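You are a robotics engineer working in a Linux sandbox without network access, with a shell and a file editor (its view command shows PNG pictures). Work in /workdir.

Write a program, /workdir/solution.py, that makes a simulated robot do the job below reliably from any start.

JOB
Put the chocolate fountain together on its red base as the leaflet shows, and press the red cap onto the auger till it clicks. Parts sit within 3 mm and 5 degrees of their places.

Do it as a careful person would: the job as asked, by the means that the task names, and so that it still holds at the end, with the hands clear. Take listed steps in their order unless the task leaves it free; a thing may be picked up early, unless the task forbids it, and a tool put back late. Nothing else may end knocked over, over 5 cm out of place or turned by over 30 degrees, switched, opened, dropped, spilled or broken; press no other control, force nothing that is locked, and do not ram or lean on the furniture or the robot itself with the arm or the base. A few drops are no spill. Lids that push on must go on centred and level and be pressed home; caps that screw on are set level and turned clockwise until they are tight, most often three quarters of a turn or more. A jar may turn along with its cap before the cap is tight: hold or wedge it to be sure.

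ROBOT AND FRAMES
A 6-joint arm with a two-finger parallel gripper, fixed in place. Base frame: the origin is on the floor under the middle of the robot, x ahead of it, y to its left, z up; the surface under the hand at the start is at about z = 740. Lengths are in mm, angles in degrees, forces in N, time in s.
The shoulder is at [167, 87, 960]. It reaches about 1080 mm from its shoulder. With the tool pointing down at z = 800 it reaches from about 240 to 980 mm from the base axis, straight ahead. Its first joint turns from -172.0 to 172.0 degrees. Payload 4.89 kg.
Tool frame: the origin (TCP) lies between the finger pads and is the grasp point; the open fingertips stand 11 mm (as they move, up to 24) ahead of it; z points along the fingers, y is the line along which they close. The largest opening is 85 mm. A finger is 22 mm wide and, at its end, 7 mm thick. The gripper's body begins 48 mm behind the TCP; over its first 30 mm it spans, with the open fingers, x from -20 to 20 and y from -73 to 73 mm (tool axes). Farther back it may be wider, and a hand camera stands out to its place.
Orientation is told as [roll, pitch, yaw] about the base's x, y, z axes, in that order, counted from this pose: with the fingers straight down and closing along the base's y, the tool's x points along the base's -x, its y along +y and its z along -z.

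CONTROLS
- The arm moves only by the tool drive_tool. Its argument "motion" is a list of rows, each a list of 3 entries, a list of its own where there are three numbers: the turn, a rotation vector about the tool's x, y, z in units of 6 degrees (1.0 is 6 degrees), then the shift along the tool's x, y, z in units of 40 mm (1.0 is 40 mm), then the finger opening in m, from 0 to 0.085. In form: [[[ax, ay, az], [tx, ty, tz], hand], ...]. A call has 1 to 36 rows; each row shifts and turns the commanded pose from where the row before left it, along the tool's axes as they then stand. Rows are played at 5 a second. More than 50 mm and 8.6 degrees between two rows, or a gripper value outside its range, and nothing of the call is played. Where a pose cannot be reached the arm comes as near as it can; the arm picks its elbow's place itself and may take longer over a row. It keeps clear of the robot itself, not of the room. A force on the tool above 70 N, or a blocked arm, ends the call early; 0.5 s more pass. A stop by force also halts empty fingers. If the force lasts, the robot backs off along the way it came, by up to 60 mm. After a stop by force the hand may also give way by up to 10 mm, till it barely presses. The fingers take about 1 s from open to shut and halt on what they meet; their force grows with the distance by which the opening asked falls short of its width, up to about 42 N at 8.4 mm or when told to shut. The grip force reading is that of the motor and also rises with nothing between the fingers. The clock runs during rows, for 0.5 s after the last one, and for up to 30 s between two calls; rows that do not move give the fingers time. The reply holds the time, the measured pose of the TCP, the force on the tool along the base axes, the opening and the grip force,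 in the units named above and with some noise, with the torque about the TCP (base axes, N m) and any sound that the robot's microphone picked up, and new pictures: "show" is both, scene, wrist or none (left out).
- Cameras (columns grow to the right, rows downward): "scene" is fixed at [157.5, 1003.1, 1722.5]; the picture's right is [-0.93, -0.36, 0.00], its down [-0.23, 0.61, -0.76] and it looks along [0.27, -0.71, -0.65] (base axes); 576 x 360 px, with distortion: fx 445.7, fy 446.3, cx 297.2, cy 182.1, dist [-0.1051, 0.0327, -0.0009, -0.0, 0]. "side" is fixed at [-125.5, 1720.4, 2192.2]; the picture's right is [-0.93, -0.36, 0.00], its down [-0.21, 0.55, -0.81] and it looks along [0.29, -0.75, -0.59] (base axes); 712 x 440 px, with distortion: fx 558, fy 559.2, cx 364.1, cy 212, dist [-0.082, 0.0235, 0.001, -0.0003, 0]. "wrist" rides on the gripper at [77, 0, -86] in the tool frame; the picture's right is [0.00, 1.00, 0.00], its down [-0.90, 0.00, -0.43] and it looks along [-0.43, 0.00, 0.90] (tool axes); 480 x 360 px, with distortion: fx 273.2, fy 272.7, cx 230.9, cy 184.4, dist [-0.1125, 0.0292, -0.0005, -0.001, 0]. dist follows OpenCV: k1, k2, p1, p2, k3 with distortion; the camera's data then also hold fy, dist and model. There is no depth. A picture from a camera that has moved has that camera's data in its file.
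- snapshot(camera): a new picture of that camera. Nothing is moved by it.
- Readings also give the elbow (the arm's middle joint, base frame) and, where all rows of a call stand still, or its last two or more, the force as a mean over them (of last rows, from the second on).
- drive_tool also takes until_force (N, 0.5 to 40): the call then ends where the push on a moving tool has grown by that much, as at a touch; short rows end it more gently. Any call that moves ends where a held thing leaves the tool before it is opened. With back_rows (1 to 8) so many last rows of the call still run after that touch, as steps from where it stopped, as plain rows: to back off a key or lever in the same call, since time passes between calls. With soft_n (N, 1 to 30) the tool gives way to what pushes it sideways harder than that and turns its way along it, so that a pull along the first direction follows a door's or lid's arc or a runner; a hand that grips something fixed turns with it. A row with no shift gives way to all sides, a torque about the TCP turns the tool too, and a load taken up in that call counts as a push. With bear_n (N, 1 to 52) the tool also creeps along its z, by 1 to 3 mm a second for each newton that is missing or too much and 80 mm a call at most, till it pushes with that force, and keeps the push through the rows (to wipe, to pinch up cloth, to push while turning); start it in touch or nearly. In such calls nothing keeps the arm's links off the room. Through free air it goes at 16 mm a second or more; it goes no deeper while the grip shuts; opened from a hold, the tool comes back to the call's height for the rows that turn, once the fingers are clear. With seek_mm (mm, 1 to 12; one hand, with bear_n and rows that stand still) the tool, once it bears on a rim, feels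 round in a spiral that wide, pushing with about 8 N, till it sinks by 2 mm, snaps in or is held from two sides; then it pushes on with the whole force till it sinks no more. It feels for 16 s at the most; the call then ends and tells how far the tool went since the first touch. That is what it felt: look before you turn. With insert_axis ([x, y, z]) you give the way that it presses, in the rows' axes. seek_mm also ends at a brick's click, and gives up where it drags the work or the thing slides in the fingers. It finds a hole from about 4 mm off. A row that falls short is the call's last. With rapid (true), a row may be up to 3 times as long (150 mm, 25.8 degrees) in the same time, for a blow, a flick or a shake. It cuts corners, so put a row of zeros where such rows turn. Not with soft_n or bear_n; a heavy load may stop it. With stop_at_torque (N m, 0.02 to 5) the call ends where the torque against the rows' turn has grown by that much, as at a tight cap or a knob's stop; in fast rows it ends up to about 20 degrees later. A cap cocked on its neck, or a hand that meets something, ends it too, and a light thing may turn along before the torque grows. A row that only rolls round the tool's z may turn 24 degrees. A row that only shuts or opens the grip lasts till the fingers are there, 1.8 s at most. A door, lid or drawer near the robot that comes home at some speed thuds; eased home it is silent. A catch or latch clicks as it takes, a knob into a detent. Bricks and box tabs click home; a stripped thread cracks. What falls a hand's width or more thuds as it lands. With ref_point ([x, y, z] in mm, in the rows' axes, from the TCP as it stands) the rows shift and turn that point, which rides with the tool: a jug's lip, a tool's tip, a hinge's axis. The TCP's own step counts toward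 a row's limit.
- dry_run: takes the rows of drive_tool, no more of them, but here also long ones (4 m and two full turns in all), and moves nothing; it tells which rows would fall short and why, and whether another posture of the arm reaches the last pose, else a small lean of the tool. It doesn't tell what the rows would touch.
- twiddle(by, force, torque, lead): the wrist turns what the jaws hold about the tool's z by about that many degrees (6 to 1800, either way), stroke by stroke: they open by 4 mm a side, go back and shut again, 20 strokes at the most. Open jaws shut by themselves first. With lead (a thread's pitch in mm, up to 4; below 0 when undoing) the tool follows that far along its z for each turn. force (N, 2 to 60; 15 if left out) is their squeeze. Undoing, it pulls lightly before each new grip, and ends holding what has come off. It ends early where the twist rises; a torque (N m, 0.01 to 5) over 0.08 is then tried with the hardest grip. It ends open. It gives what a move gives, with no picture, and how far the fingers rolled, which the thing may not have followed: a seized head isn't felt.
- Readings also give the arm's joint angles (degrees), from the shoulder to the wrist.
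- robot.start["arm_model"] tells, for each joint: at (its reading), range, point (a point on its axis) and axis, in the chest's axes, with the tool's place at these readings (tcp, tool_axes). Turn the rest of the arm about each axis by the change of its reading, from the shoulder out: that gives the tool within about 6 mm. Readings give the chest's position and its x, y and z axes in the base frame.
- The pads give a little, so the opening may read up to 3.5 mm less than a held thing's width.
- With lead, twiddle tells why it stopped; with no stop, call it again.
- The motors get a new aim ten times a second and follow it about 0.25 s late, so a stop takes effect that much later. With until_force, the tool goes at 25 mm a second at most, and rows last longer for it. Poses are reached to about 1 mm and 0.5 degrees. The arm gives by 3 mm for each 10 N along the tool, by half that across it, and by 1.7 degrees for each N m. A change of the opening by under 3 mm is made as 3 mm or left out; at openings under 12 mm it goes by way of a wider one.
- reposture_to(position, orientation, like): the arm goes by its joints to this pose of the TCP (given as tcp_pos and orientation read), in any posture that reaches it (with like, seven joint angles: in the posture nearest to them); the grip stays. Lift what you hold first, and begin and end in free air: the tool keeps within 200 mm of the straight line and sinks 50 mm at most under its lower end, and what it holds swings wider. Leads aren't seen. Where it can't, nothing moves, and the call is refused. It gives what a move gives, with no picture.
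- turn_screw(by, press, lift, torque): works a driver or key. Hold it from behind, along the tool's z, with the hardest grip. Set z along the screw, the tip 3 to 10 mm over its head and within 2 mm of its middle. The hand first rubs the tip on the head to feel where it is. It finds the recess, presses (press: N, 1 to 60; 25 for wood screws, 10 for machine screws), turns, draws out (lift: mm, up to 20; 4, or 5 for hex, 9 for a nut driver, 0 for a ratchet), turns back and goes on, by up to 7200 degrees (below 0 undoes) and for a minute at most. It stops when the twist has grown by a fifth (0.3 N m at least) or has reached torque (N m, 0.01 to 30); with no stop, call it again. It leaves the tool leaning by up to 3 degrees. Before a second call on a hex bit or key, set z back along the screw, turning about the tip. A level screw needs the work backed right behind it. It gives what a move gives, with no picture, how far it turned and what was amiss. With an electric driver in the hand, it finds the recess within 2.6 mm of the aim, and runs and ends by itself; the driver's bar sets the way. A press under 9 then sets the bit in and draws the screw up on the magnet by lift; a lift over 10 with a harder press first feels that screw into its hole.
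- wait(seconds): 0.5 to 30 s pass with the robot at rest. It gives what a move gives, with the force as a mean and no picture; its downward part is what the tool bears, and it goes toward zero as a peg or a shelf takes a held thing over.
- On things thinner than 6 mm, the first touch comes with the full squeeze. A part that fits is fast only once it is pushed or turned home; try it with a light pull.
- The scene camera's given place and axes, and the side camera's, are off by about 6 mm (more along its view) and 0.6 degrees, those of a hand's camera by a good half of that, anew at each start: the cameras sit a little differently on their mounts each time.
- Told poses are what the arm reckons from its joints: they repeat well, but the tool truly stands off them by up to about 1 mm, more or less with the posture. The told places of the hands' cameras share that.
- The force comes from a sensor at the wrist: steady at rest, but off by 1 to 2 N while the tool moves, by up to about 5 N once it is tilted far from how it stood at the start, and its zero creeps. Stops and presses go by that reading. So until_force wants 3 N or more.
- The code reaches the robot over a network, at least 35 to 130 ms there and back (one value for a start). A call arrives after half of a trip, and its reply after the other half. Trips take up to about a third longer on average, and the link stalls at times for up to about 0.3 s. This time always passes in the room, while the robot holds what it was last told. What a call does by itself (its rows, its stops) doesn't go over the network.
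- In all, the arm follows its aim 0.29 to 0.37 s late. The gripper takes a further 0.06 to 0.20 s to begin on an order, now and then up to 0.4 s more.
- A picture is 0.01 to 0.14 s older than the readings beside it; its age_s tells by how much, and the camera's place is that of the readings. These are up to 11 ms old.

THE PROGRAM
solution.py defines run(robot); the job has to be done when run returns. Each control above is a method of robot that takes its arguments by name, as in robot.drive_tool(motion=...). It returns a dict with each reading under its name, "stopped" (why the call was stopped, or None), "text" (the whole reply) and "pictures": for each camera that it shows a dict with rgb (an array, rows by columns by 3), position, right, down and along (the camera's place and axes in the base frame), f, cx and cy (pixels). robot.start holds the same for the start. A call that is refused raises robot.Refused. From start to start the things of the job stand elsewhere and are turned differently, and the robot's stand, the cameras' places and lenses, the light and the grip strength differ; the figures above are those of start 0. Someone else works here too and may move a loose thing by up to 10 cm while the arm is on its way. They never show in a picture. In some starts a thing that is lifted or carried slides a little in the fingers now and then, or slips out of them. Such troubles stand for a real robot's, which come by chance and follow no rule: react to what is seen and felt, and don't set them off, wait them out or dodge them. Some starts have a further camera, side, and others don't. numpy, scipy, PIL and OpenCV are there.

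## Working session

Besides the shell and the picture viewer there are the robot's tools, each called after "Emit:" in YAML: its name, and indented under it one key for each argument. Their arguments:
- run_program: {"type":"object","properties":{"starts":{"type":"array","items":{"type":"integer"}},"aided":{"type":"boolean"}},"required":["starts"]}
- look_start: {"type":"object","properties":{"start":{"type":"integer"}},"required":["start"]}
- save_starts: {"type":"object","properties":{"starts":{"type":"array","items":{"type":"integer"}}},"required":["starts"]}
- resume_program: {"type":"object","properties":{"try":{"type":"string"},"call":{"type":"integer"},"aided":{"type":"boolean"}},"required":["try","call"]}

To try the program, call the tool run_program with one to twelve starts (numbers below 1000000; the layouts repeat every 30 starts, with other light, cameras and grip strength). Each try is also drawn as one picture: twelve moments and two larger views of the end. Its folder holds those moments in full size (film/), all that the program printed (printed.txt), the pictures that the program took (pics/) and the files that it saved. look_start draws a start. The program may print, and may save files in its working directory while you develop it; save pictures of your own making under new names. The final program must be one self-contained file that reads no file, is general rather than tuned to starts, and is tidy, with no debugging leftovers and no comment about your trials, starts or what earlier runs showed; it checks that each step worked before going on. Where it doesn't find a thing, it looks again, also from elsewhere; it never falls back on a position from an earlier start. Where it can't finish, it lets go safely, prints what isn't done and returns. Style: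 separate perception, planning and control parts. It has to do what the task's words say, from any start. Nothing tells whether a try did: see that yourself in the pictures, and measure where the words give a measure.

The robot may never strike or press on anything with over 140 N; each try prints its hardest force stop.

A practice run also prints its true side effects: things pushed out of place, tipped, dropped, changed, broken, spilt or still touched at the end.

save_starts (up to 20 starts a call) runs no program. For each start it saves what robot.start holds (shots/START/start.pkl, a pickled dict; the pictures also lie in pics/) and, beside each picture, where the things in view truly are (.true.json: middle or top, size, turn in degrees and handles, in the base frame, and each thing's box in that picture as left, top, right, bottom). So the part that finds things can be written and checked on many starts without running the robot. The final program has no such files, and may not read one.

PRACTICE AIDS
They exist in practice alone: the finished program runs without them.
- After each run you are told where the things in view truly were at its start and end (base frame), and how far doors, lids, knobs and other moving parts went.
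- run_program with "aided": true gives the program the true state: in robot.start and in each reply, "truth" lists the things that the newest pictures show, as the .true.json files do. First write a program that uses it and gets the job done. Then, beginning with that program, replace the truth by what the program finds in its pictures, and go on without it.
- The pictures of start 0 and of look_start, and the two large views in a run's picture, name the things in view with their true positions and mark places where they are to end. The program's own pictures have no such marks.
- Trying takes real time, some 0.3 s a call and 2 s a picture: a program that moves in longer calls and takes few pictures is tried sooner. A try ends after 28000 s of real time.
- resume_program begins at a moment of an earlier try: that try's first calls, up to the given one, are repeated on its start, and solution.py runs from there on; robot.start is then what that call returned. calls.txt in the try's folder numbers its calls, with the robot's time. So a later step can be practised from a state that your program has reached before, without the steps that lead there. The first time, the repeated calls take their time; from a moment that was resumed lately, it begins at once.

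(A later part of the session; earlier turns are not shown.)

```bash
cd /workdir && cat src/20_perception.py src/22_search.py
```

```text
# ======================================================================================
# Perception: models are laid over the edges in the hand camera's pictures
# ======================================================================================

SIGNED_BONUS = 2.0    # an edge whose bright side is known counts that much more
NEAR = 190.0          # closer than this, a model's own errors outgrow a pixel


@dataclass(frozen=True, eq=False)
class Body:
    """A shape at a pose, with the share of its contour that the pictures bear out."""

    shape: object
    pose: np.ndarray
    support: float = 0.0

    def moved(self, motion):
        return replace(self, pose=motion @ self.pose)

    def point(self, height):
        """The point of its axis at that height."""
        return mapped(self.pose, Z * height)

    @property
    def middle(self):
        return mapped(self.pose, self.shape.middle)

    @property
    def axis(self):
        return axis_of(self.pose)

    @cached_property
    def skin(self):
        return mapped(self.pose, self.shape.skin)

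    @cached_property
    def extent(self):
        """The radius of a ball about its middle that holds it."""
        return np.linalg.norm(self.skin - self.middle, axis=1).max()

    def hides(self, points, eye):
        back = inverse(self.pose)
        return self.shape.hides(mapped(back, points), mapped(back, eye))


class Mount:
    """Where the hand camera sits in the tool frame; calibration corrects it."""

    def __init__(self, pose):
        self.pose = pose


class Layer:
    """One rendering of a picture, and maps of the edges in it."""

    def __init__(self, image):
        self.image = cv2.GaussianBlur(image, (0, 0), 0.6)
        self.maps = {}

    @cached_property
    def edges(self):
        """Thin edges as unit vectors: their doubled angle, and the way to their bright side."""
        smooth = cv2.GaussianBlur(self.image, (0, 0), 0.6)
        gx, gy = (cv2.Sobel(smooth, cv2.CV_32F, *order, scale=1 / 8) for order in ((1, 0), (0, 1)))
        doubled = ((gx + 1j * gy) ** 2).mean(2)
        strength, across = np.sqrt(np.abs(doubled)), np.exp(0.5j * np.angle(doubled)).astype(np.complex64)
        rows, columns = np.indices(strength.shape, np.float32)
        ahead, behind = (cv2.remap(strength, columns + s * across.real, rows + s * across.imag, cv2.INTER_LINEAR)
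                         for s in (1, -1))
        weight = (strength >= ahead) * (strength >= behind) * strength ** 2 / (strength ** 2 + 3.0 ** 2)
        bright = across * np.sign(gx.mean(2) * across.real + gy.mean(2) * across.imag)
        return np.dstack([(across ** 2).real, (across ** 2).imag, bright.real, bright.imag]) * weight[..., None]

    def spread(self, blur):
        """The edge map, widened so that near misses count too."""
        if blur not in self.maps:
            pairs = (cv2.GaussianBlur(self.edges, (0, 0), blur) * 2.5 * blur).reshape(*self.image.shape[:2], 2, 2)
            pairs /= np.maximum(np.linalg.norm(pairs, axis=-1, keepdims=True), 1)
            self.maps[blur] = pairs.reshape(-1, 4)
        return self.maps[blur]

    def nearest_edge(self, pixels, normals, signed, reach):
        """For each pixel: how far along its normal the likeliest edge lies, and how clear that is."""
        offsets = np.arange(-reach - 1, reach + 1.01, 0.5)
        sideways = normals[:, None, ::-1] * (1, -1)
        line = pixels[:, None] + offsets[:, None] * normals[:, None]
        left, middle, right = (cv2.remap(self.image, (line + s * sideways).astype(np.float32), None, cv2.INTER_CUBIC)
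                               for s in (-1.2, 0, 1.2))
        profile = (left + middle + right) / 3
        across, along = profile[:, 2:] - profile[:, :-2], (right - left)[:, 1:-1] / 2.4
        slope = np.sqrt((across ** 2).mean(2))
        slope[signed[:, None] & (across.mean(2) < 0)] = 0
        a, b, c = slope[:, :-2], slope[:, 1:-1], slope[:, 2:]
        parallel = (along[:, 1:-1] ** 2).mean(2) < 0.25 * b ** 2
        clarity = (b > a) * (b >= c) * parallel * b ** 2 / (b ** 2 + 4.0 ** 2)
        place = offsets[2:-2] + 0.25 * np.clip((a - c) / np.minimum(a - 2 * b + c, -1e-6), -1, 1)
        best = np.arange(len(pixels)), np.argmax(clarity * np.exp(-(place / reach) ** 2), axis=1)
        return place[best], clarity[best]


class View:
    """A picture of the hand camera, and how the hand stood for it."""

    def __init__(self, picture, tool, opening, mount):
        self.rgb = np.asarray(picture["rgb"])
        self.focal = np.array([picture["f"], picture.get("fy", picture["f"])])
        self.centre = np.array([picture["cx"], picture["cy"]])
        self.distortion = [float(k) for k in picture.get("dist", np.zeros(5))]
        self.tool, self.opening, self.mount = tool, opening, mount
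        self.layers = {}

    @property
    def camera(self):
        return self.tool @ self.mount.pose

    def seen_from(self, tool):
        """The same picture in a world where the tool stood at that pose."""
        view = copy(self)
        view.tool = tool
        return view

    def layer(self, tone):
        if tone not in self.layers:
            image = self.rgb.astype(np.float32)
            red, green, blue = cv2.split(image)
            if tone == "wood":
                image = np.dstack([150 * (red - blue) / (red + blue + 20)] * 3)
            elif tone == "red":
                image = np.dstack([150 * np.maximum((red - green) / (red + green + 20) - 0.25, 0)] * 3)
            self.layers[tone] = Layer(image)
        return self.layers[tone]

    def lens(self, local):
        """Pixels of points that are given in the camera's frame."""
        depth = np.maximum(local[..., 2], 1.0)
        x, y = np.clip(local[..., 0] / depth, -1.5, 1.5), np.clip(local[..., 1] / depth, -1.5, 1.5)
        k1, k2, p1, p2, k3 = self.distortion
        rr = x * x + y * y
        gain = 1 + rr * (k1 + rr * (k2 + rr * k3))
        bent = np.stack([x * gain + 2 * p1 * x * y + p2 * (rr + 2 * x * x),
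                         y * gain + 2 * p2 * x * y + p1 * (rr + 2 * y * y)], -1)
        return bent * self.focal.astype(bent.dtype) + self.centre.astype(bent.dtype)

    def project(self, points):
        return self.lens(mapped(inverse(self.camera), points))

    def in_frame(self, pixels):
        rows, columns = self.rgb.shape[:2]
        return (pixels[..., 0] > 3) & (pixels[..., 0] < columns - 4) & (pixels[..., 1] > 3) & (pixels[..., 1] < rows - 4)

    def behind_fingers(self, points):
        eye = origin_of(self.mount.pose)
        rays = (mapped(inverse(self.tool), points) - eye)[:, None, None] + 1e-9
        shares = (finger_boxes(self.opening) + [[-0.7], [0.7]] - eye) / rays
        return (shares.min(2).max(2) < np.minimum(shares.max(2).min(2), 1)).any(1)

    @cached_property
    def unobstructed(self):
        """The pixels that the fingers leave free, as a flat mask."""
        mask = np.ones(self.rgb.shape[:2], np.uint8)
        for box in finger_boxes(self.opening):
            corners = self.lens(mapped(inverse(self.mount.pose), np.array(list(product(*box.T)))))
            cv2.fillConvexPoly(mask, cv2.convexHull(np.round(corners).astype(np.int32)), 0)
        return cv2.erode(mask, np.ones((5, 5), np.uint8)).ravel().astype(bool)

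    def trace(self, body, spacing, others=(), cropped=True):
        """The body's visible contour, every few pixels: points, pixels, normals, and which normals are signed."""
        eye = origin_of(self.camera)
        pitch = spacing * np.linalg.norm(body.middle - eye) / self.focal[0]
        points, tangents, bright = body.shape.contour(mapped(inverse(body.pose), eye), pitch)
        points, tangents, bright = mapped(body.pose, points), tangents @ body.pose[:3, :3].T, bright @ body.pose[:3, :3].T
        pixels = self.project(points)
        keep = self.in_frame(pixels) & ~self.behind_fingers(points) if cropped else np.ones(len(points), bool)
        for blocker in (body, *others):
            keep[keep] = ~blocker.hides(points[keep], eye)
        points, pixels, tangents, bright = points[keep], pixels[keep], tangents[keep], bright[keep]
        normals = unit(self.project(points + 0.1 * tangents) - pixels)[:, ::-1] * (1, -1)
        side = np.sign(((self.project(points + 0.1 * bright) - pixels) * normals).sum(1))
        signed = bright.any(axis=1)
        return points, pixels, normals * np.where(signed, side, 1)[:, None], signed


def match(body, views, offsets, blur, tone=None, spacing=5.0, others=(), held=False):
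    """How well the body's contour lies on edges when it is shifted by each of the offsets."""
    total, count = np.zeros(len(offsets)), np.zeros(len(offsets))
    for view in views:
        pixel = view.project(body.middle + offsets)
        if np.abs((pixel - view.centre) / view.centre).max(1).min() > 1.6:
            continue
        points, _, normals, signed = view.trace(body, spacing, others, cropped=held)
        nx, ny = normals.T
        pattern = np.stack([(nx * nx - ny * ny) * ~signed, 2 * nx * ny * ~signed, nx * signed, ny * signed], -1)
        weight = 1 + SIGNED_BONUS * signed
        to_camera = inverse(view.camera)
        pixels = view.lens(mapped(to_camera, points).astype(np.float32)
                           + (offsets @ to_camera[:3, :3].T).astype(np.float32)[:, None])
        seen = view.in_frame(pixels)
        whole = (pixels + 0.5).astype(np.int32)
        index = (whole[..., 1] * view.rgb.shape[1] + whole[..., 0]) * seen
        if not held:
            seen &= view.unobstructed[index]
        edges = view.layer(tone or body.shape.tone).spread(blur).take(index, axis=0)
        total += (np.einsum("npk,pk->np", edges, pattern.astype(np.float32)) * seen) @ weight
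        count += seen @ weight
    return total / (count + 100 / spacing)


def best_matches(guesses, views, offsets, blur, keep=1, **options):
    """The guesses that match best, each shifted by its best offset."""
    scored = []
    for guess in guesses:
        scores = match(guess, views, offsets, blur, **options)
        scored.append(replace(guess.moved(shift(offsets[scores.argmax()])), support=scores.max()))
    return sorted(scored, key=lambda body: -body.support)[:keep]


def edge_equations(body, view, others, reach, pivot):
    """How far the contour is off its edges, how sure and how telling each edge is, and how the contour
    moves with the body (shift, then turn about pivot) and with the camera on its mount."""
    points, pixels, normals, signed = view.trace(body, 2.5, others)
    if not len(points):
        return np.zeros(0), np.zeros(0), np.zeros(0), np.zeros((0, 12))
    to_camera = inverse(view.camera)
    local = mapped(to_camera, points)
    slack = max(NEAR / np.median(local[:, 2]), 1)
    misses, clarity = view.layer(body.shape.tone).nearest_edge(pixels, normals, signed, round(2 * reach * slack) / 2)
    local_rate = np.stack([((view.lens(local + 0.01 * step) - pixels) * normals).sum(1) * 100 for step in (X, Y, Z)], -1)
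    rate = local_rate @ to_camera[:3, :3]
    rates = np.hstack([rate, np.radians(np.cross(points - pivot, rate)),
                       -local_rate, -np.radians(np.cross(local, local_rate))])
    return misses / slack, clarity, 1 + SIGNED_BONUS * signed, rates / slack


def fit(bodies, views, others=(), reaches=(3, 3, 2, 2, 1.5, 1.5, 1.5), give=(5.0, 10.0), calibrate=False):
    """Move the bodies as one until their contours lie on the edges in the views.

    give tells how far (mm, degrees) the bodies may well be off, as two numbers or as six.
    With calibrate the camera's mount is corrected too.
    """
    size = 12 if calibrate else 6
    stiffness = np.r_[np.repeat(give, 6 // len(give)), [3.0] * 3, [0.5] * 3][:size] ** -2.0
    gone, support = np.zeros(size), 0.0
    for reach in reaches:
        pivot = np.mean([body.middle for body in bodies], axis=0)
        misses, clarity, worth, rates = map(np.concatenate, zip(*(
            edge_equations(body, view, [*others, *(b for b in bodies if b is not body)], reach, pivot)
            for body in bodies for view in views)))
        rates, step = rates[:, :size], np.zeros(size)
        for _ in range(3):
            weights = worth * clarity / (1 + ((misses - rates @ step) / (0.3 * reach)) ** 2) ** 2
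            step = np.linalg.solve(rates.T @ (weights[:, None] * rates) + np.diag(stiffness),
                                   rates.T @ (weights * misses) - stiffness * gone)
        gone += step
        support = (clarity * np.exp(-((misses - rates @ step) / 0.7) ** 2)) @ worth / (worth.sum() + 20)
        bodies = [body.moved(shift(step[:3]) @ turn(step[3:6], pivot)) for body in bodies]
        if calibrate:
            views[0].mount.pose = views[0].mount.pose @ shift(step[6:9]) @ turn(step[9:])
    return [replace(body, support=support) for body in bodies]



# ======================================================================================
# Perception: sweeping the pictures for a shape in any pose
# ======================================================================================

ASPECTS = tippings(15)[:, :3, 2]    # the ways of looking at a shape for which its contour is tabulated
SAMPLES = 56                        # points of a tabulated contour
SLANTS = 16                         # directions of an edge that are told apart
CHANCE = 0.2                        # how well an edge is matched by chance
COARSE, FINE = 2, 1                 # how many pixels go into a cell of a map of evidence
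MARGIN = 48                         # cells added round such a map
TILE = 60.0                         # the side of the square that is swept at once


@cache
def contour_table(shape):
    """For each aspect: points of the shape's contour about its middle, their tangents and their bright sides."""
    table = np.zeros((len(ASPECTS), 3, SAMPLES, 3))
    for entry, way in zip(table, ASPECTS):
        eye = shape.middle + 400 * way
        points, tangents, bright = shape.contour(eye, 2.0)
        run = np.cumsum(np.linalg.norm(np.cross(tangents, way), axis=1) * ~shape.hides(points, eye))
        if run.any():
            chosen = np.searchsorted(run, (np.arange(SAMPLES) + 0.5) / SAMPLES * run[-1])
            entry[:] = points[chosen] - shape.middle, tangents[chosen], bright[chosen]
    return table


class Evidence:
    """How much each pixel of a view speaks for an edge of each slant that no known body explains."""

    def __init__(self, view, tone, known):
        self.view, edges = view, view.layer(tone).edges[..., 2:]
        free, strength = view.unobstructed.reshape(edges.shape[:2]), np.linalg.norm(edges, axis=-1)
        unexplained = np.uint8(free & (strength > 0.05))
        for body in known:
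            for column, row in view.trace(body, 3.0, [other for other in known if other is not body])[1]:
                cv2.circle(unexplained, (round(column), round(row)), 2, 0, -1)
        at = np.nonzero(unexplained)
        self.maps = {cell: np.zeros((SLANTS * 3 // 2, *(np.array(free.shape) // cell + 2 * MARGIN)), np.int8)
                     for cell in (COARSE, FINE)}
        for layer in range(SLANTS * 3 // 2):    # first the edges whose bright side is known, then the others
            cosine, agreement = unit(edges[at]) @ heading(360 * layer / SLANTS)[:2], np.zeros_like(strength)
            agreement[at] = np.maximum(cosine, 0) ** 8 if layer < SLANTS else np.maximum(2 * cosine ** 2 - 1, 0) ** 2
            for cell, maps in self.maps.items():
                spread = cv2.GaussianBlur(agreement * strength, (0, 0), 1.5 * cell) * 3.75 * cell
                maps[layer, MARGIN:-MARGIN, MARGIN:-MARGIN] = (100 * (np.minimum(spread, 1) - CHANCE) * free)[::cell, ::cell]

    def covers(self, point):
        return np.abs(self.view.project(point) / self.view.centre - 1).max() < 1.3

    def weigh(self, shape, axes, middles, offsets, cell):
        """How much speaks for the shape in each pose (axes, middle), shifted by each of the offsets."""
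        view, maps, centre = self.view, self.maps[cell], middles.mean(0)
        ways = np.einsum("nij,ni->nj", axes, origin_of(view.camera) - middles)
        contours = contour_table(shape)[(ways @ ASPECTS.T).argmax(1)] @ axes.transpose(0, 2, 1)[:, None]
        points, tangents, bright = contours[:, 0] + middles[:, None], contours[:, 1], contours[:, 2]
        pixels, along, brighter = view.project(np.array([points, points + 0.1 * tangents, points + 0.1 * bright]))
        normals = (along - pixels)[..., ::-1] * (1, -1)
        backwards = ((brighter - pixels) * normals).sum(-1) < 0
        slant = np.round((np.arctan2(normals[..., 1], normals[..., 0]) / np.pi + backwards) * SLANTS / 2) % SLANTS
        _, rows, columns = maps.shape
        place = np.clip(np.round(pixels / cell) + MARGIN, MARGIN / 2, np.array([columns, rows]) - MARGIN / 2 - 1)
        slide = np.clip(np.round((view.project(centre + offsets) - view.project(centre)) / cell), -MARGIN / 2, MARGIN / 2)
        index = np.where(bright.any(-1), slant, SLANTS + slant % (SLANTS / 2)) * rows * columns + place @ (1, columns)
        values = maps.ravel().take(index.astype(int)[..., None] + (slide @ (1, columns)).astype(int))
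        return np.maximum(values.sum(1, np.int16), 0) / (100 * SAMPLES)


def likeliest(shape, evidence, axes, middles, offsets, cell, keep=1):
    """The poses for which most speaks, as bodies."""
    weights = [each.weigh(shape, axes, middles, offsets, cell) for each in evidence if each.covers(middles.mean(0))]
    scores = sum(weights, np.zeros((len(axes), len(offsets)))) / np.sqrt(max(len(weights), 1))
    return [Body(shape, frame(axes[k], middles[k] + offsets[scores[k].argmax()]) @ shift(-shape.middle), scores[k].max())
            for k in np.argsort(-scores.max(1))[:keep]]


def distinct(bodies, keep):
    """The best supported of the bodies, without near repeats."""
    kept = []
    for body in sorted(bodies, key=lambda body: -body.support):
        if len(kept) < keep and all(np.linalg.norm(body.middle - other.middle) > 12 or body.axis @ other.axis < 0.9
                                    for other in kept):
            kept.append(body)
    return kept


def sweep(shape, tone, views, known, spots, tilt):
    """Bodies that may be the shape, resting in the tiles about the spots and leaning by up to tilt; the best first."""
    evidence = [Evidence(view, tone, known) for view in views]
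    step = 90 / max(np.ceil(np.hypot(shape.radius, shape.height / 2) / 10), 4)
    spins = [turn(spin * Z) for spin in (0, 120, 240)] if isinstance(shape, Screw) else [np.eye(4)]
    axes = np.concatenate([tippings(step, tilt) @ spin for spin in spins])[:, :3, :3]
    heights = -((shape.skin - shape.middle) @ axes[:, 2].T).min(0)[:, None]
    offsets = lattice((TILE / 2, TILE / 2, 0), 6.0)
    rough = [body for spot in spots for body in likeliest(shape, evidence, axes, spot + Z * heights, offsets, COARSE, 8)]

    tips, offsets = tippings(step / 3, step * 2 / 3)[:, :3, :3], lattice((7.5, 7.5, 7.5), 2.5)
    finer = [likeliest(shape, evidence, body.pose[:3, :3] @ tips, np.tile(body.middle, (len(tips), 1)), offsets, FINE)[0]
             for body in distinct(rough, 30 + tilt)]

    rated = []
    for guess in distinct(finer, 4 + tilt / 40):
        body = fit([guess], views, known)[0]
        shown = max(len(view.trace(body, 3.0, known)[0]) / (len(view.trace(body, 3.0, cropped=False)[0]) + 1)
                    for view in views)
        weight = likeliest(shape, evidence, body.pose[None, :3, :3], body.middle[None], lattice((1, 1, 1), 1.0), FINE)[0]
        rated.append((shown * body.support * weight.support, replace(body, support=shown * body.support)))
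    return [body for _, body in sorted(rated, key=lambda pair: -pair[0])]
```

```bash
cd /workdir && cat src/25_scene.py dev/flipper.py dev/debug.py build.sh
```

```text
# ======================================================================================
# Perception: finding the things and keeping track of them
# ======================================================================================

SEEN = 0.3                                       # the least support at which a part counts as seen
ON_A_TOP = (20.0, 20.0, 0.01, 0.01, 0.01, 5.0)   # the give of a thing that can only slide and swivel
EXPECTED = 1.2                                   # how much more the support counts for a part in its place
SEARCH_REACH = (360, 600, 0)                     # how far from the board's middle things are looked for
SEARCH_ORDER = (BASIN, LARGE_TIER, MIDDLE_TIER, SMALL_TIER, CROWN, AUGER, CAP, TOWER)


def pin_down(guess, views, others):
    """The body near a rough guess, which may be off by 12 mm and 15 degrees; a fallen one also end for end."""
    tips = [np.eye(4)] + [turn(9 * heading(azimuth), guess.middle) for azimuth in range(0, 360, 60)]
    if isinstance(guess.shape, Screw):
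        tips = [turn(spin * guess.axis, guess.middle) for spin in range(0, 360, 30)]
    rough = best_matches([guess.moved(tip) for tip in tips], views, lattice((12.5, 12.5, 10), 2.5), 1.5, keep=2,
                         others=others)
    best = best_fit(rough, views, others)
    if best.axis[2] < 0.9:
        alike = [fit([replace(best, pose=best.pose @ motion)], views, others)[0] for motion in best.shape.lookalikes]
        best = max([best, *alike], key=lambda body: sum(support_in(view, body, others) for view in views))
    return best


def best_fit(guesses, views, others, **options):
    return max((fit([guess], views, others, **options)[0] for guess in guesses), key=lambda body: body.support)


def support_in(view, body, others):
    """How well one view bears out the body, which the arm's own errors may put a millimetre off."""
    return fit([body], [view], others, reaches=(3.5, 2, 1.5), give=(1.0, 0.3))[0].support


def centred(load, planned):
    """The load as the shutting pads leave it: midway between them, and square to them."""
    if abs(planned.axis[1]) > 0.5:
        return replace(planned, shape=planned.shape.plain)
    pose = aligned(load.pose, unit(load.axis * (1, 0, 1)), load.middle * (1, 0, 1))
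    return Body(load.shape.plain, pose @ shift(-load.shape.middle))


def held_body(view, load, hung, others):
    """Where the view shows the load in the tool frame; it has hung along hung, and now hangs as in the view.

    It has most likely slid downwards, if at all.  A swing between the pads has to fit far better,
    and can't be told on a load as small as the cap.  Gives None if neither fits.
    """
    others, views = [other.moved(inverse(view.tool)) for other in others], [view.seen_from(np.eye(4))]
    ways = unit(np.linspace(hung, -view.tool[2, :3], 5) * (1, 0, 1))
    offsets = np.concatenate([np.arange(-1, 20, 0.5)[:, None] * way for way in ways])
    scores = match(load, views, offsets, 1.5, spacing=3.0, others=others, held=True)
    slid = load.moved(shift(offsets[np.argmax(scores * (1 - np.linalg.norm(offsets, axis=1) / 125))]))
    support = fit([slid], views, others, give=(0.3, 0.15))[0].support
    if load.extent > 25:
        pinch = Z * (fingertip(view.opening) - 8)
        guesses = [load.moved(turn(swing * Y, pinch)) for swing in np.arange(-30, 31, 2.5)]
        guesses = best_matches(guesses, views, lattice((12, 0, 12), 1.5), 3.0, keep=3, others=others, held=True)
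        swung = best_fit([*guesses, slid], views, others, reaches=(5, 4, 3, 2, 2, 1.5, 1.5), give=(2, 0.3, 2, 0.1, 2, 0.1))
        log('  slid/swung', support, swung.support)
        if swung.support > max(1.5 * support, SEEN):
            return swung
    log('  slid', support)
    return slid if support > 0.8 * SEEN else load if support > 0.6 * SEEN else None


class Scene:
    """What is known of the things on the table."""

    def __init__(self):
        self.board, self.fixtures, self.parts, self.built = None, {}, {}, [BASE]
        self.clutter = AUGER_SHAPE.height    # how high things may stand that have not been found yet

    @property
    def stack(self):
        return [self.parts[part] for part in self.built]

    @property
    def next_part(self):
        return next((part for part in ORDER if part not in self.built), None)

    def things(self, *without):
        """The bodies that stand on the table or the board."""
        return [body for key, body in [*self.fixtures.items(), *self.parts.items()] if key not in without]

    def inset(self, points):
        """How far the points are inside the board's outline."""
        return (BOARD.halves.sum(0) - np.abs(mapped(inverse(self.board.pose), points)))[..., :2].min(-1)

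    def ground(self, points):
        if self.board is None:
            return BOARD_Z
        return np.where(self.inset(points) > -2, BOARD_Z, TABLE_Z)

    def place_of(self, part):
        return Body(part.shape.plain, self.parts[BASE].pose @ shift(Z * part.seat))

    def misfit(self, part):
        """How far the part is from its place: sideways, upwards, and in degrees."""
        body = self.parts[part].moved(inverse(self.place_of(part).pose))
        x, y, z = body.middle - part.shape.middle
        return np.hypot(x, y), z, angle_between(body.axis, Z)

    def is_on_fountain(self, part):
        return part is not BASE and self.misfit(part)[0] < 15

    def is_seated(self, part):
        aside, up, tilt = self.misfit(part)
        return aside < 2.8 and -2.8 < up < (part.guided if part is CAP else 2.8) and tilt < 4.5

    def add_to_stack(self, part):
        """Take a seated part as one of the built ones, in line with them."""
        place = self.place_of(part)
        self.parts[part] = replace(place, pose=aligned(self.parts[part].pose, place.axis, origin_of(place.pose)))
        self.built.append(part)

    def stand_upright(self):
        """Take a base that leans by no more than the measurement's error as upright."""
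        base = self.parts[BASE]
        if angle_between(base.axis, Z) < 2:
            self.parts[BASE] = replace(base, pose=aligned(base.pose, Z, base.point(60) - 60 * Z))

    def find_board(self, views, around):
        guesses = [Body(BOARD, shift((*around[:2], TABLE_Z)) @ turn(yaw * Z)) for yaw in range(-20, 21, 4)]
        rough = best_matches(guesses, views, lattice((250, 300, 0), 10.0), 4.0, spacing=24)
        if rough[0].support > 0.35:
            self.board = fit(rough, views, self.things(), reaches=(8, 6, 4, 3, 2), give=ON_A_TOP)[0]
        return self.board

    def find_furniture(self, views):
        """Pin down the board, and find the leaflet behind it."""
        self.find_board(views, self.board.middle)
        behind = self.board.pose @ shift(200 * X)
        guesses = [Body(LEAFLET, behind @ turn(yaw * Z)) for yaw in range(-12, 13, 3)]
        rough = best_matches(guesses, views, lattice((40, 250, 0), 5.0), 2.5, spacing=10)
        leaflet = fit(rough, views, self.things(LEAFLET), reaches=(5, 4, 3, 2), give=ON_A_TOP)[0]
        if leaflet.support > 0.2:
            self.fixtures[LEAFLET] = leaflet

    def follow_stack(self, views, others, reach=0.0, slack=0.0):
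        """Correct where the built parts stand, if they are off by more than slack.

        Tells whether the views show them within reach of where they were.
        """
        stack, give = self.stack, (1.0, 1.0, 0.3, 0.02, 0.02, 0.02)
        if reach:
            widest = max(stack, key=lambda body: body.shape.radius)
            found = best_matches([widest], views, lattice((reach, reach, 0), 3.0), 2.5, others=others)[0]
            stack = [body.moved(shift(found.middle - widest.middle)) for body in stack]
            if np.linalg.norm(found.middle - widest.middle) > 15:
                give = (3.0, 3.0, 3.0, 1.0, 1.0, 0.02)
        fitted = fit(stack, views, others, give=give)
        log('  stack', fitted[0].support, fitted[0].middle - self.stack[0].middle)
        if fitted[0].support > SEEN and np.linalg.norm(fitted[0].middle - self.stack[0].middle) > slack:
            self.parts.update(zip(self.built, fitted))
        return fitted[0].support > SEEN

    def in_place(self, part, views):
        """The part as the views show it, supposing that it is in its place."""
        return fit([self.place_of(part)], views, self.things(part), give=(1.0, 0.7))[0]

    def measure(self, part, views):
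        """Pin the part down in close views; tells whether they show it."""
        body, benefit = pin_down(self.parts[part], views, self.things(part)), 1.0
        if self.is_on_fountain(part):
            self.follow_stack(views, [] if part in self.built else [body], reach=9)
            seated = self.in_place(part, views)
            log('  seated/free', seated.support, body.support)
            if EXPECTED * seated.support > body.support:
                body, benefit = seated, EXPECTED
        supports = benefit * np.array([support_in(view, body, self.things(part)) for view in views])
        log('inspect', part.name, body.middle, body.axis, supports, 'moved', body.middle - self.parts[part].middle)
        if supports.min() < 0.6 * SEEN or supports.mean() < 0.95 * SEEN:
            return False
        self.parts[part] = body
        return True

    def settled(self, part, body):
        """The body, seen from afar, set on the ground unless some other thing bears it; None if it can't rest there."""
        skin = body.skin[::3]
        height = (skin[:, 2] - self.ground(skin)).min()
        if height > 0 and any(thing.shape.distance(mapped(inverse(thing.pose), skin)).min() < 5
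                              for thing in self.things(part, LEAFLET)):
            return body
        return body.moved(shift(-height * Z)) if abs(height) < min(0.4 * body.shape.height, 15) else None

    def search(self, part, views, fallen=False):
        """Look for the part all over the table; if it may have fallen, in any pose and also on the fountain."""
        tone, known = "red" if part is CAP else part.shape.tone, self.things(part)
        spots = mapped(self.board.pose, lattice(SEARCH_REACH, TILE))
        spots[:, 2] = self.ground(spots)
        finds = [sweep(part.shape, tone, views, known, spots, part.tilt)]
        if fallen and part is not BASE:
            foot = self.stack[0].point(BASIN.seat)
            top = max(body.point(body.shape.height)[2] for body in self.stack)
            levels = [foot + Z * rise + lattice((TILE, TILE, 0), TILE) for rise in np.arange(9, top - foot[2], 15)]
            finds.append(sweep(part.shape, tone, views, known, np.concatenate([spots, *levels]), 180))
            if part is self.next_part:
                finds.append([self.in_place(part, views)])
        firsts = [next(filter(None, (self.settled(part, body) for body in bodies)), None) for bodies in finds]
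        log('search', part.name, [b and (round(float(b.support), 2), b.middle.round(), round(angle_between(b.axis, Z))) for b in firsts])
        best = max(filter(None, firsts), key=lambda body: body.support, default=None)
        if best and best.support > (1.15 if part in self.parts else 0.7) * SEEN:
            self.parts[part] = best

    def confirm(self, part, views):
        """Tells whether views from afar show the part about where it is thought to be."""
        body = self.parts[part]
        fitted = fit([body], views, self.things(part))[0]
        log('  confirm', part.name, fitted.support, fitted.middle - body.middle)
        if fitted.support > SEEN and np.linalg.norm(fitted.middle - body.middle) > 3:
            self.parts[part] = fitted
        return fitted.support > SEEN

    def update(self, views):
        """Bring all up to date with views of the whole table; the fountain's top part may have been knocked off."""
        if not self.follow_stack(views, self.things(*self.built), reach=110, slack=2.5) and self.built == [BASE]:
            self.search(BASE, views)
        loose = sorted((part for part in SEARCH_ORDER if part not in self.built), key=self.parts.__contains__)
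        for part in loose + self.built[1:][-1:]:
            if part not in self.parts or not self.confirm(part, views):
                self.search(part, views, fallen=True)
        top = self.built[-1]
        if top is not BASE and not self.is_seated(top):
            self.built.pop()


_TN = {'base': 'fountain base', 'basin': 'fountain basin', 'auger': 'auger', 'tower': 'fountain tower', 'large tier': 'large tier', 'middle tier': 'middle tier', 'small tier': 'small tier', 'crown': 'fountain crown', 'cap': 'auger cap'}
def _insist(job, work, *a):
    for _ in range(4):
        try:
            if job.in_doubt: job.recover()
            return work(*a)
        except Setback as e:
            log('SETBACK', e); job.in_doubt = True
def _flip(job, part):
    scene, planner, fitter = job.scene, job.planner, job.fitter
    for _ in range(3):
        views = job.surveyor.inspect(part)
        now = angle_between(scene.parts[part].axis, Z)
        if now > 140: return
        for tilt in (180, 150, 130, 120, 110, 100, 90):
            move, goal = planner.transfer(part, [*side_grips(part), *side_grips(part, True)], list(planner.resting_places(part, [tilt]))[:16], LIFT * Z)
            if move: break
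        log('FLIP', part.name, now, tilt)
        fitter.take(move, views); fitter.carry_to([goal])
        if part.skirt:
            b = scene.parts[part]; scene.parts[part] = Body(part.shape, shift((*b.middle[:2], BOARD_Z)) @ part.shape.flip)
        if part.skirt or part is CROWN and tilt < 180:
            job.surveyor.lose(part, scene.parts[part].middle); job.surveyor.take_stock()
def _unflip(job, part):
    scene, planner, fitter = job.scene, job.planner, job.fitter
    for _ in range(3):
        views = job.surveyor.inspect(part)
        log('NOW', part.name, angle_between(scene.parts[part].axis, Z), _TRUTH.get(_TN[part.name]))
        if planner.installing(part): return
        move, goal = planner.laying_out(part)
        log('LAY OUT', goal.middle, angle_between(goal.axis, Z))
        fitter.take(move, views); log('TAKEN', job.arm.width); job.arm.look(); fitter.carry_to([goal]); log('PREDICT', scene.parts[part].middle)
def _flip_run(self):
    _insist(self, self.survey)
    for part in _PARTS:
        _n[1] = 0
        _insist(self, _flip, self, part)
        if _AT_ONCE: _insist(self, _unflip, self, part)
    _n[1] = 0
    if not _AT_ONCE: _job_run(self)
_job_run = Job.run
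Job.run = _flip_run
_PARTS, _AT_ONCE = (MIDDLE_TIER, LARGE_TIER, SMALL_TIER, CROWN), True


import pickle, time
np.set_printoptions(precision=2, suppress=True, linewidth=200)
_n = [0, 0]
_TRUTH = {}
def log(*a):
    _n[1] += a[0] == 'SETBACK'
    open('log.txt', 'a').write(' '.join(str(round(x, 2)) if isinstance(x, float) else str(x) for x in a) + '\n')
_STD = ('text','truth','pictures','t','tcp_pos','orientation','force','torque','grip_width','grasp_force','joint angles','elbow','chest position','chest axes','mean force','stopped')
class Spy:
    def __init__(self, robot): self.robot, self.start, self.Refused = robot, robot.start, robot.Refused
    def __getattr__(self, name):
        def call(**k):
            d = getattr(self.robot, name)(**k); _n[0] += 1
            ex = {a: b for a, b in d.items() if a not in _STD and not a.startswith('joints allow') and not a.startswith('stopped')}
            opt = {a: b for a, b in k.items() if a not in ('motion', 'show')}
            log('   #%d' % _n[0], d.get('t'), len(k.get('motion', ())), opt or '', d.get('tcp_pos'), d.get('orientation'), 'F', d.get('force'), 'w', d.get('grip_width'), (d.get('stopped') or '')[:110], ex or '')
            for t in d.get('truth') or (): _TRUTH[t['name']] = t
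            if d.get('pictures'):
                pickle.dump({a: b for a, b in d.items() if a != 'text'}, open('p%03d.pkl' % _n[0], 'wb'))
            if d.get('t', 0) > 1500 or _n[1] > 14: raise SystemError('dev limit')
            return d
        return call

_run = run
def run(robot):
    import traceback
    t0 = time.process_time()
    try: _run(Spy(robot))
    except Exception: log(traceback.format_exc()); print(traceback.format_exc()[-400:])
    log('cpu', time.process_time() - t0)
#!/bin/sh
# build.sh [extra files]: concatenates src/*.py (and dev extras) into solution.py
cd /workdir && cat src/*.py "$@" > solution.py && python -m py_compile solution.py && rm -rf __pycache__
```

```bash
cd /workdir && cat dev/plankit.py dev/t_grasp.py dev/par.sh && cat dev/dropset.py && ls runs | tail -20
```

```text
exec(open('/workdir/dev/kit.py').read())
st=pickle.load(open('shots/7/start.pkl','rb')); K=Kinematics(st)
def true_scene(s):
    T=truth(s); sc=Scene(); t=T['dark draining board']; sc.board=Body(BOARD,shift((*t['centre'][:2],740))@turn(Z*(t['yaw']+90)))
    t=T['fountain leaflet']; sc.fixtures[LEAFLET]=Body(LEAFLET,shift((*t['centre'][:2],TABLE_Z))@turn(Z*(t['yaw']+90))@shift(-96*X))
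    for k,p in KEY.items():
        t=T[TN[k]]; sc.parts[p]=Body(p.shape,shift(t['centre'])@leaning(0 if k=='tw' else 180,0 if k=='base' else t['tilt'])@shift(-p.shape.middle))
    return sc
exec(open('/workdir/dev/dropset.py').read())
S=dropset()[int(sys.argv[1])::2]
for D in S:
    sc,pl=pscene(D); p=D['part']; t0=time.time()
    m=pl.installing(p); how='direct'
    if not m:
        m,g=pl.laying_out(p); how='layout %d'%angle_between(g.axis,Z) if m else 'NONE'
    tilt=angle_between(sc.parts[p].axis,Z)
    if tilt>10 or how!='direct': print(D['run'][9:],D['last'],SHORT[p].ljust(3),'%3d'%tilt,'z %d aside %d'%(sc.parts[p].middle[2],sc.misfit(p)[0]),how,m and ('slant %d w %d cost %.1f'%(angle_between(m.grip.load.axis,-Z),m.grip.width,m.cost)),'%.0fs'%(time.time()-t0),flush=True)
#!/bin/sh
# par.sh script args: runs halves 0 and 1 in parallel
export OMP_NUM_THREADS=1 OPENBLAS_NUM_THREADS=1; s=$1; shift
python $s 0 "$@" > /tmp/b0.txt 2>&1 & python $s 1 "$@" > /tmp/b1.txt 2>&1; wait; cat /tmp/b0.txt /tmp/b1.txt
exec(open('/workdir/dev/kit.py').read())
BYNAME={p.name:p for p in ORDER}; SHORT={p:k for k,p in KEY.items()}
def dropset():
    out=[]
    for f in sorted(glob.glob('/workdir/runs/014_start*/drop*.pkl')):
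        D=pickle.load(open(f,'rb')); d=f.split('/')[-2]; D['run']=d; D['part']=BYNAME[D['part']]
        D['pics']=sorted(n for n in (int(g[-7:-4]) for g in glob.glob(f'/workdir/runs/{d}/p[0-9][0-9][0-9].pkl')) if n<=D['last'])[-8:]
        out.append(D)
    return out
def dviews(D):
    m=run_mount(D['run']); V=[rload(D['run'],n,m) for n in D['pics']]
    T={}
    for v in V: T.update(v.truth)
    return V,T
def dscene(D):
    sc=Scene(); sc.board=Body(BOARD,D['board']); sc.fixtures={LEAFLET:Body(LEAFLET,D["leaflet"])} if D["leaflet"] is not None else {}
    sc.built=[BYNAME[n] for n in D['built']]; sc.clutter=0
    sc.parts={BYNAME[n]:Body(BYNAME[n].shape.plain if BYNAME[n] in sc.built else BYNAME[n].shape,p,0.5) for n,p in D['parts'].items()}
    return sc
_DT={}
for f in glob.glob('/workdir/dev/droptruth?.pkl'): _DT.update(pickle.load(open(f,'rb')))
def tscene(D):
    """the scene with true poses; gives it without the dropped part, and that part's body"""
    sc=dscene(D)
    for n,(pose,s) in _DT[D['run'],D['last']].items(): sc.parts[BYNAME[n]]=Body(BYNAME[n].shape,pose,0.5)
    return sc,sc.parts.pop(D['part'])
_ST=pickle.load(open('/workdir/shots/7/start.pkl','rb'))
def pscene(D):
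    """scene as it would be in a real run: earlier parts on the stack"""
    sc,tb=tscene(D); p=D['part']; sc.built=[BASE]; sc.stand_upright()
    for q in ORDER[1:ORDER.index(p)]: sc.parts[q]=sc.place_of(q); sc.built.append(q)
    sc.parts[p]=tb
    st=pickle.load(open(f"/workdir/shots/{int(D['run'][9:])%30}/start.pkl",'rb'))
    return sc,Planner(st,sc,Mount(MOUNT0))
015_start306
015_start309
015_start314
015_start318
015_start320
015_start324
015_start328
015_start329
016_start331
016_start335
016_start336
016_start344
016_start345
016_start351
016_start354
016_start355
016_start356
016_start357
017_start331
017_start355
```

```bash
cd /workdir && cat dev/t_survey.py dev/t_drop.py dev/t_plan.py dev/t_seat.py dev/kit.py
```

```text
exec(open('/workdir/dev/kit.py').read())
def log(*a): global LAST; LAST=a[2]
R={}
for d in sorted(glob.glob('/workdir/runs/01[1-4]_start*')): R[int(d.split('start')[1])%30]=d.split('/')[-1]
for s in [x for x in sorted(R) if len(sys.argv)<3 or str(x) in sys.argv[2:]][int(sys.argv[1])::2]:
    d=R[s]; ns=looks(d,'search base',6)[0][0]; m=run_mount(d)
    r=pickle.load(open(f'/workdir/runs/{d}/p{ns[0]:03d}.pkl','rb')); w=r['pictures']['wrist']
    tool=frame(Rotation.from_euler('xyz',r['orientation'],degrees=True).as_matrix(),r['tcp_pos'])@TOOL_DOWN
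    m0=Mount(inverse(tool)@frame(Rotation.from_matrix(np.array([w['right'],w['down'],w['along']]).T).as_matrix(),w['position']))
    V=[rload(d,n,m0) for n in ns]; T={}
    for v in V: T.update(v.truth)
    sc=Scene(); t0=time.time(); sc.find_board(V,np.array(T['dark draining board']['centre'])); sc.find_furniture(V)
    out=f'{s:2d}'
    for p in (BASE,)+SEARCH_ORDER:
        sc.search(p,V); k=[k for k in KEY if KEY[k] is p][0]; t=T[TN[k]]; b=sc.parts.get(p)
        if p is BASE:
            m0.pose=m.pose; sc.find_board(V,sc.board.middle); sc.find_furniture(V)
            if b: sc.parts[p]=fit([b],V,sc.things(p))[0]
        e=np.linalg.norm(b.middle-t['centre']) if b else 999
        ok=e<(9 if p is BASE else 5) and abs(angle_between(b.axis,Z)-t['tilt'])<12
        far=[]
        out+=f' {k} {b.support if b else 0:.2f}'+('' if ok else f' BAD({e:.0f},{t["tilt"]})')+(f'<{far[0][1]:.2f}>' if far else '')
    print(out,'%.0fs'%(time.time()-t0),flush=True)
exec(open('/workdir/dev/dropset.py').read())
kw={}; exec(sys.argv[2]) if len(sys.argv)>2 else 0
S=[D for D in dropset() if SHORT[D["part"]] in kw.get("only","au tw cr st mt lt cap").split() and (kw.get('all') or tscene(D)[1].axis[2]<0.985)][int(sys.argv[1])::2]
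def log(*a): global LAST; LAST=a[2]
for D in S:
    V,T=dviews(D); p=D['part']; sc,tb=tscene(D); t0=time.time()
    sc.search(p,V,True); b=sc.parts.get(p)
    if b: b=pin_down(b,V,sc.things(p))
    ok=b and np.linalg.norm(b.middle-tb.middle)<5 and b.axis@tb.axis>0.97
    print(D['run'][9:],SHORT[p].ljust(3),'%3d'%angle_between(tb.axis,Z),'OK ' if ok else 'BAD',[(x[0],round(np.linalg.norm(x[1]-tb.middle)),x[2]) for x in LAST if x],'' if ok or not b else (b.middle-tb.middle,round(angle_between(b.axis,tb.axis))),'%.0fs'%(time.time()-t0),flush=True)
exec(open('/workdir/dev/plankit.py').read())
for s in list(map(int,sys.argv[2:] or range(30)))[int(sys.argv[1])::2]:
    try: true_scene(s)
    except KeyError as e: print(s,'no',e); continue
    sc=true_scene(s); sc.clutter=0; st=pickle.load(open(f'shots/{s}/start.pkl','rb')); P=Planner(st,sc,Mount(MOUNT0.copy()))
    g=P.firm_place(); print(s,'inset %.0f'%sc.inset(origin_of(sc.parts[BASE].pose)),g and ('->%.0f'%sc.inset(origin_of(g.pose))),end=' ')
    if g: sc.parts[BASE]=g
    T=truth(s); t=T['auger cap']; sc.parts[CAP]=Body(CAP_SHAPE,shift(t['centre'])@leaning(t['yaw'],90)@shift(-14*Z))
    for p in ORDER[1:]:
        t0=time.time(); goal=sc.place_of(p); rise=Z*(p.entry+HOVER); m=P.installing(p)
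        if m:
            l=P.leaving(m.grip,goal,rise); r=P.route(m.after,l.before,m.grip.width,sc.things(p),m.grip.load)
            print('| %s %.0f c%.1f/%.1f %s %.0fs'%(p.name[:3],angle_between(m.grip.load.axis,-Z),m.cost,l.cost,'' if r else 'NOROUTE',time.time()-t0),end='')
        else: print('| %s NONE %.0fs'%(p.name[:3],time.time()-t0),end='')
        sc.parts[p]=goal
    print(flush=True)
exec(open('/workdir/dev/seatset.py').read())
def log(*a): pass
G=(1,1,1,.7,.7,.7)
for d,k,ns in seatset()[int(sys.argv[1])::2]:
    if k not in ('lt','mt','st','cr','tw'): continue
    sc,p,V,T=seatscene(d,k,ns)
    if abs(T[TN[k]]['centre'][2]-(749+p.seat+p.shape.height/2))>3: continue
    sc.follow_stack(V,[sc.place_of(p)],reach=6)
    pl=sc.place_of(p); tight=fit([pl],V,sc.stack,give=G)[0]; free=pin_down(pl,V,sc.stack)
    sc.parts[p]=free; mis=np.array(sc.misfit(p)); sc.parts[p]=tight; mt=np.array(sc.misfit(p))
    sup=[support_in(v,tight,others=sc.stack) for v in V]
    sc.parts[p]=pl; sc.built.append(p); q=ORDER[ORDER.index(p)+1]
    ab=fit([sc.place_of(q)],V,sc.stack,give=G)[0]; abf=pin_down(sc.place_of(q),V,sc.stack)
    print(k.ljust(3),d,'tight %.2f'%tight.support,np.array(sup),mt,'free %.2f'%free.support,mis,' next absent %.2f %.2f'%(ab.support,abf.support),flush=True)
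import sys,glob,pickle,os,time,json
sys.path.insert(0,'/workdir')
exec(''.join(open(f).read() for f in sorted(glob.glob('/workdir/src/*.py'))))
from mont import mont
np.set_printoptions(precision=2,suppress=True,linewidth=200)
MOUNT0=frame(Rotation.from_matrix(np.array([[0,1,0],[-0.9024,0,-0.4309],[-0.4309,0,0.9024]]).T).as_matrix(),(77,0,-86.6))
KEY=dict(base=BASE,basin=BASIN,au=AUGER,tw=TOWER,lt=LARGE_TIER,mt=MIDDLE_TIER,st=SMALL_TIER,cr=CROWN,cap=CAP)
TN=dict(base='fountain base',basin='fountain basin',au='auger',tw='fountain tower',lt='large tier',mt='middle tier',st='small tier',cr='fountain crown',cap='auger cap')
def load(f,mount,mode='tool'):
    d=pickle.load(open(f,'rb')); w=d['pic']
    cam=frame(Rotation.from_matrix(np.array([w['right'],w['down'],w['along']]).T).as_matrix(),w['position'])
    tool=frame(d['R'],d['p'])
    if mode=='cam': tool=cam@inverse(MOUNT0)
    if mode=='mix': tool=frame((cam@inverse(MOUNT0))[:3,:3],d['p'])
    return View(w,tool,d['w'],mount)
def truth(s):
    T={}
    for f in glob.glob(f'/workdir/shots/{s%30}/pics/*.true.json'):
        for t in json.load(open(f))['things']: T[t['name']]=t
    if os.path.exists(f'/workdir/runs/008_start{s%30}/truth.pkl'): T.update(pickle.load(open(f'/workdir/runs/008_start{s%30}/truth.pkl','rb')))
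    if len(T)<11:
        for d in glob.glob('/workdir/runs/0*_start*'):
            if int(d.split('start')[1])%30==s%30:
                for f in sorted(glob.glob(d+'/p00[1-7].pkl')):
                    for t in pickle.load(open(f,'rb')).get('truth') or (): T.setdefault(t['name'],t)
    return T
def draw(view,bodies,S=3,crop=None,others=(),fingers=False,gam=0.8):
    im=cv2.resize((255*(view.rgb[:,:,::-1]/255)**gam).astype('u1'),None,fx=S,fy=S,interpolation=cv2.INTER_CUBIC)
    for b in bodies:
        P,u,n,sg=view.trace(b,3.0,[*others,*(o for o in bodies if o is not b)])
        if not len(u): continue
        m,c=view.layer(b.shape.tone).nearest_edge(u,n,sg,1.5)
        for p,mm,cc in zip(u,m,c):
            cv2.circle(im,tuple(np.round(((p+0.5)*S-0.5)).astype(int)),1 if S>2 else 0,(0,255,0) if abs(mm)<0.7 and cc>0.4 else (255,0,255),-1)
    if fingers:
        for box in finger_boxes(view.opening):
            c=view.lens(mapped(inverse(view.mount.pose),np.array(list(product(*box.T)))))
            cv2.polylines(im,[cv2.convexHull(np.round((c+.5)*S-.5).astype(np.int32))],True,(255,255,0))
    if crop:
        c=np.clip(view.project(bodies[0].middle),crop,np.array([480,360])-crop).astype(int); im=im[(c[1]-crop)*S:(c[1]+crop)*S,(c[0]-crop)*S:(c[0]+crop)*S]
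    return im.copy()
def rload(d,n,mount):
    r=pickle.load(open(f'/workdir/runs/{d}/p{n:03d}.pkl','rb'))
    tool=frame(Rotation.from_euler('xyz',r['orientation'],degrees=True).as_matrix(),r['tcp_pos'])@TOOL_DOWN
    v=View(r['pictures']['wrist'],tool,r['grip_width'],mount); v.truth={t['name']:t for t in r.get('truth') or ()}
    return v
def mount_of(d,o):
    v=pickle.load(open(f'/workdir/runs/{d}/p001.pkl','rb')); return Mount(frame(MOUNT0[:3,:3],o))
load_=load
import ast,re
def run_mount(d):
    for l in open(f'/workdir/runs/{d}/log.txt'):
        if l.startswith('MOUNT'): m=Mount(np.array(ast.literal_eval(l[6:])))
    return m
def looks(d,pat,k=2):
    """numbers of the k picture calls before each log line that matches"""
    out,last=[],[]
    for l in open(f'/workdir/runs/{d}/log.txt'):
        m=re.match(r'   #(\d+)',l)
        if m and os.path.exists(f'/workdir/runs/{d}/p{int(m[1]):03d}.pkl'): last.append(int(m[1]))
        elif re.search(pat,l): out.append((last[-k:],l.strip()))
    return out
def tbody(view,k):
    t=view.truth[TN[k]]; p=KEY[k]; return Body(p.shape,shift(t['centre'])@shift(-p.shape.middle))
```

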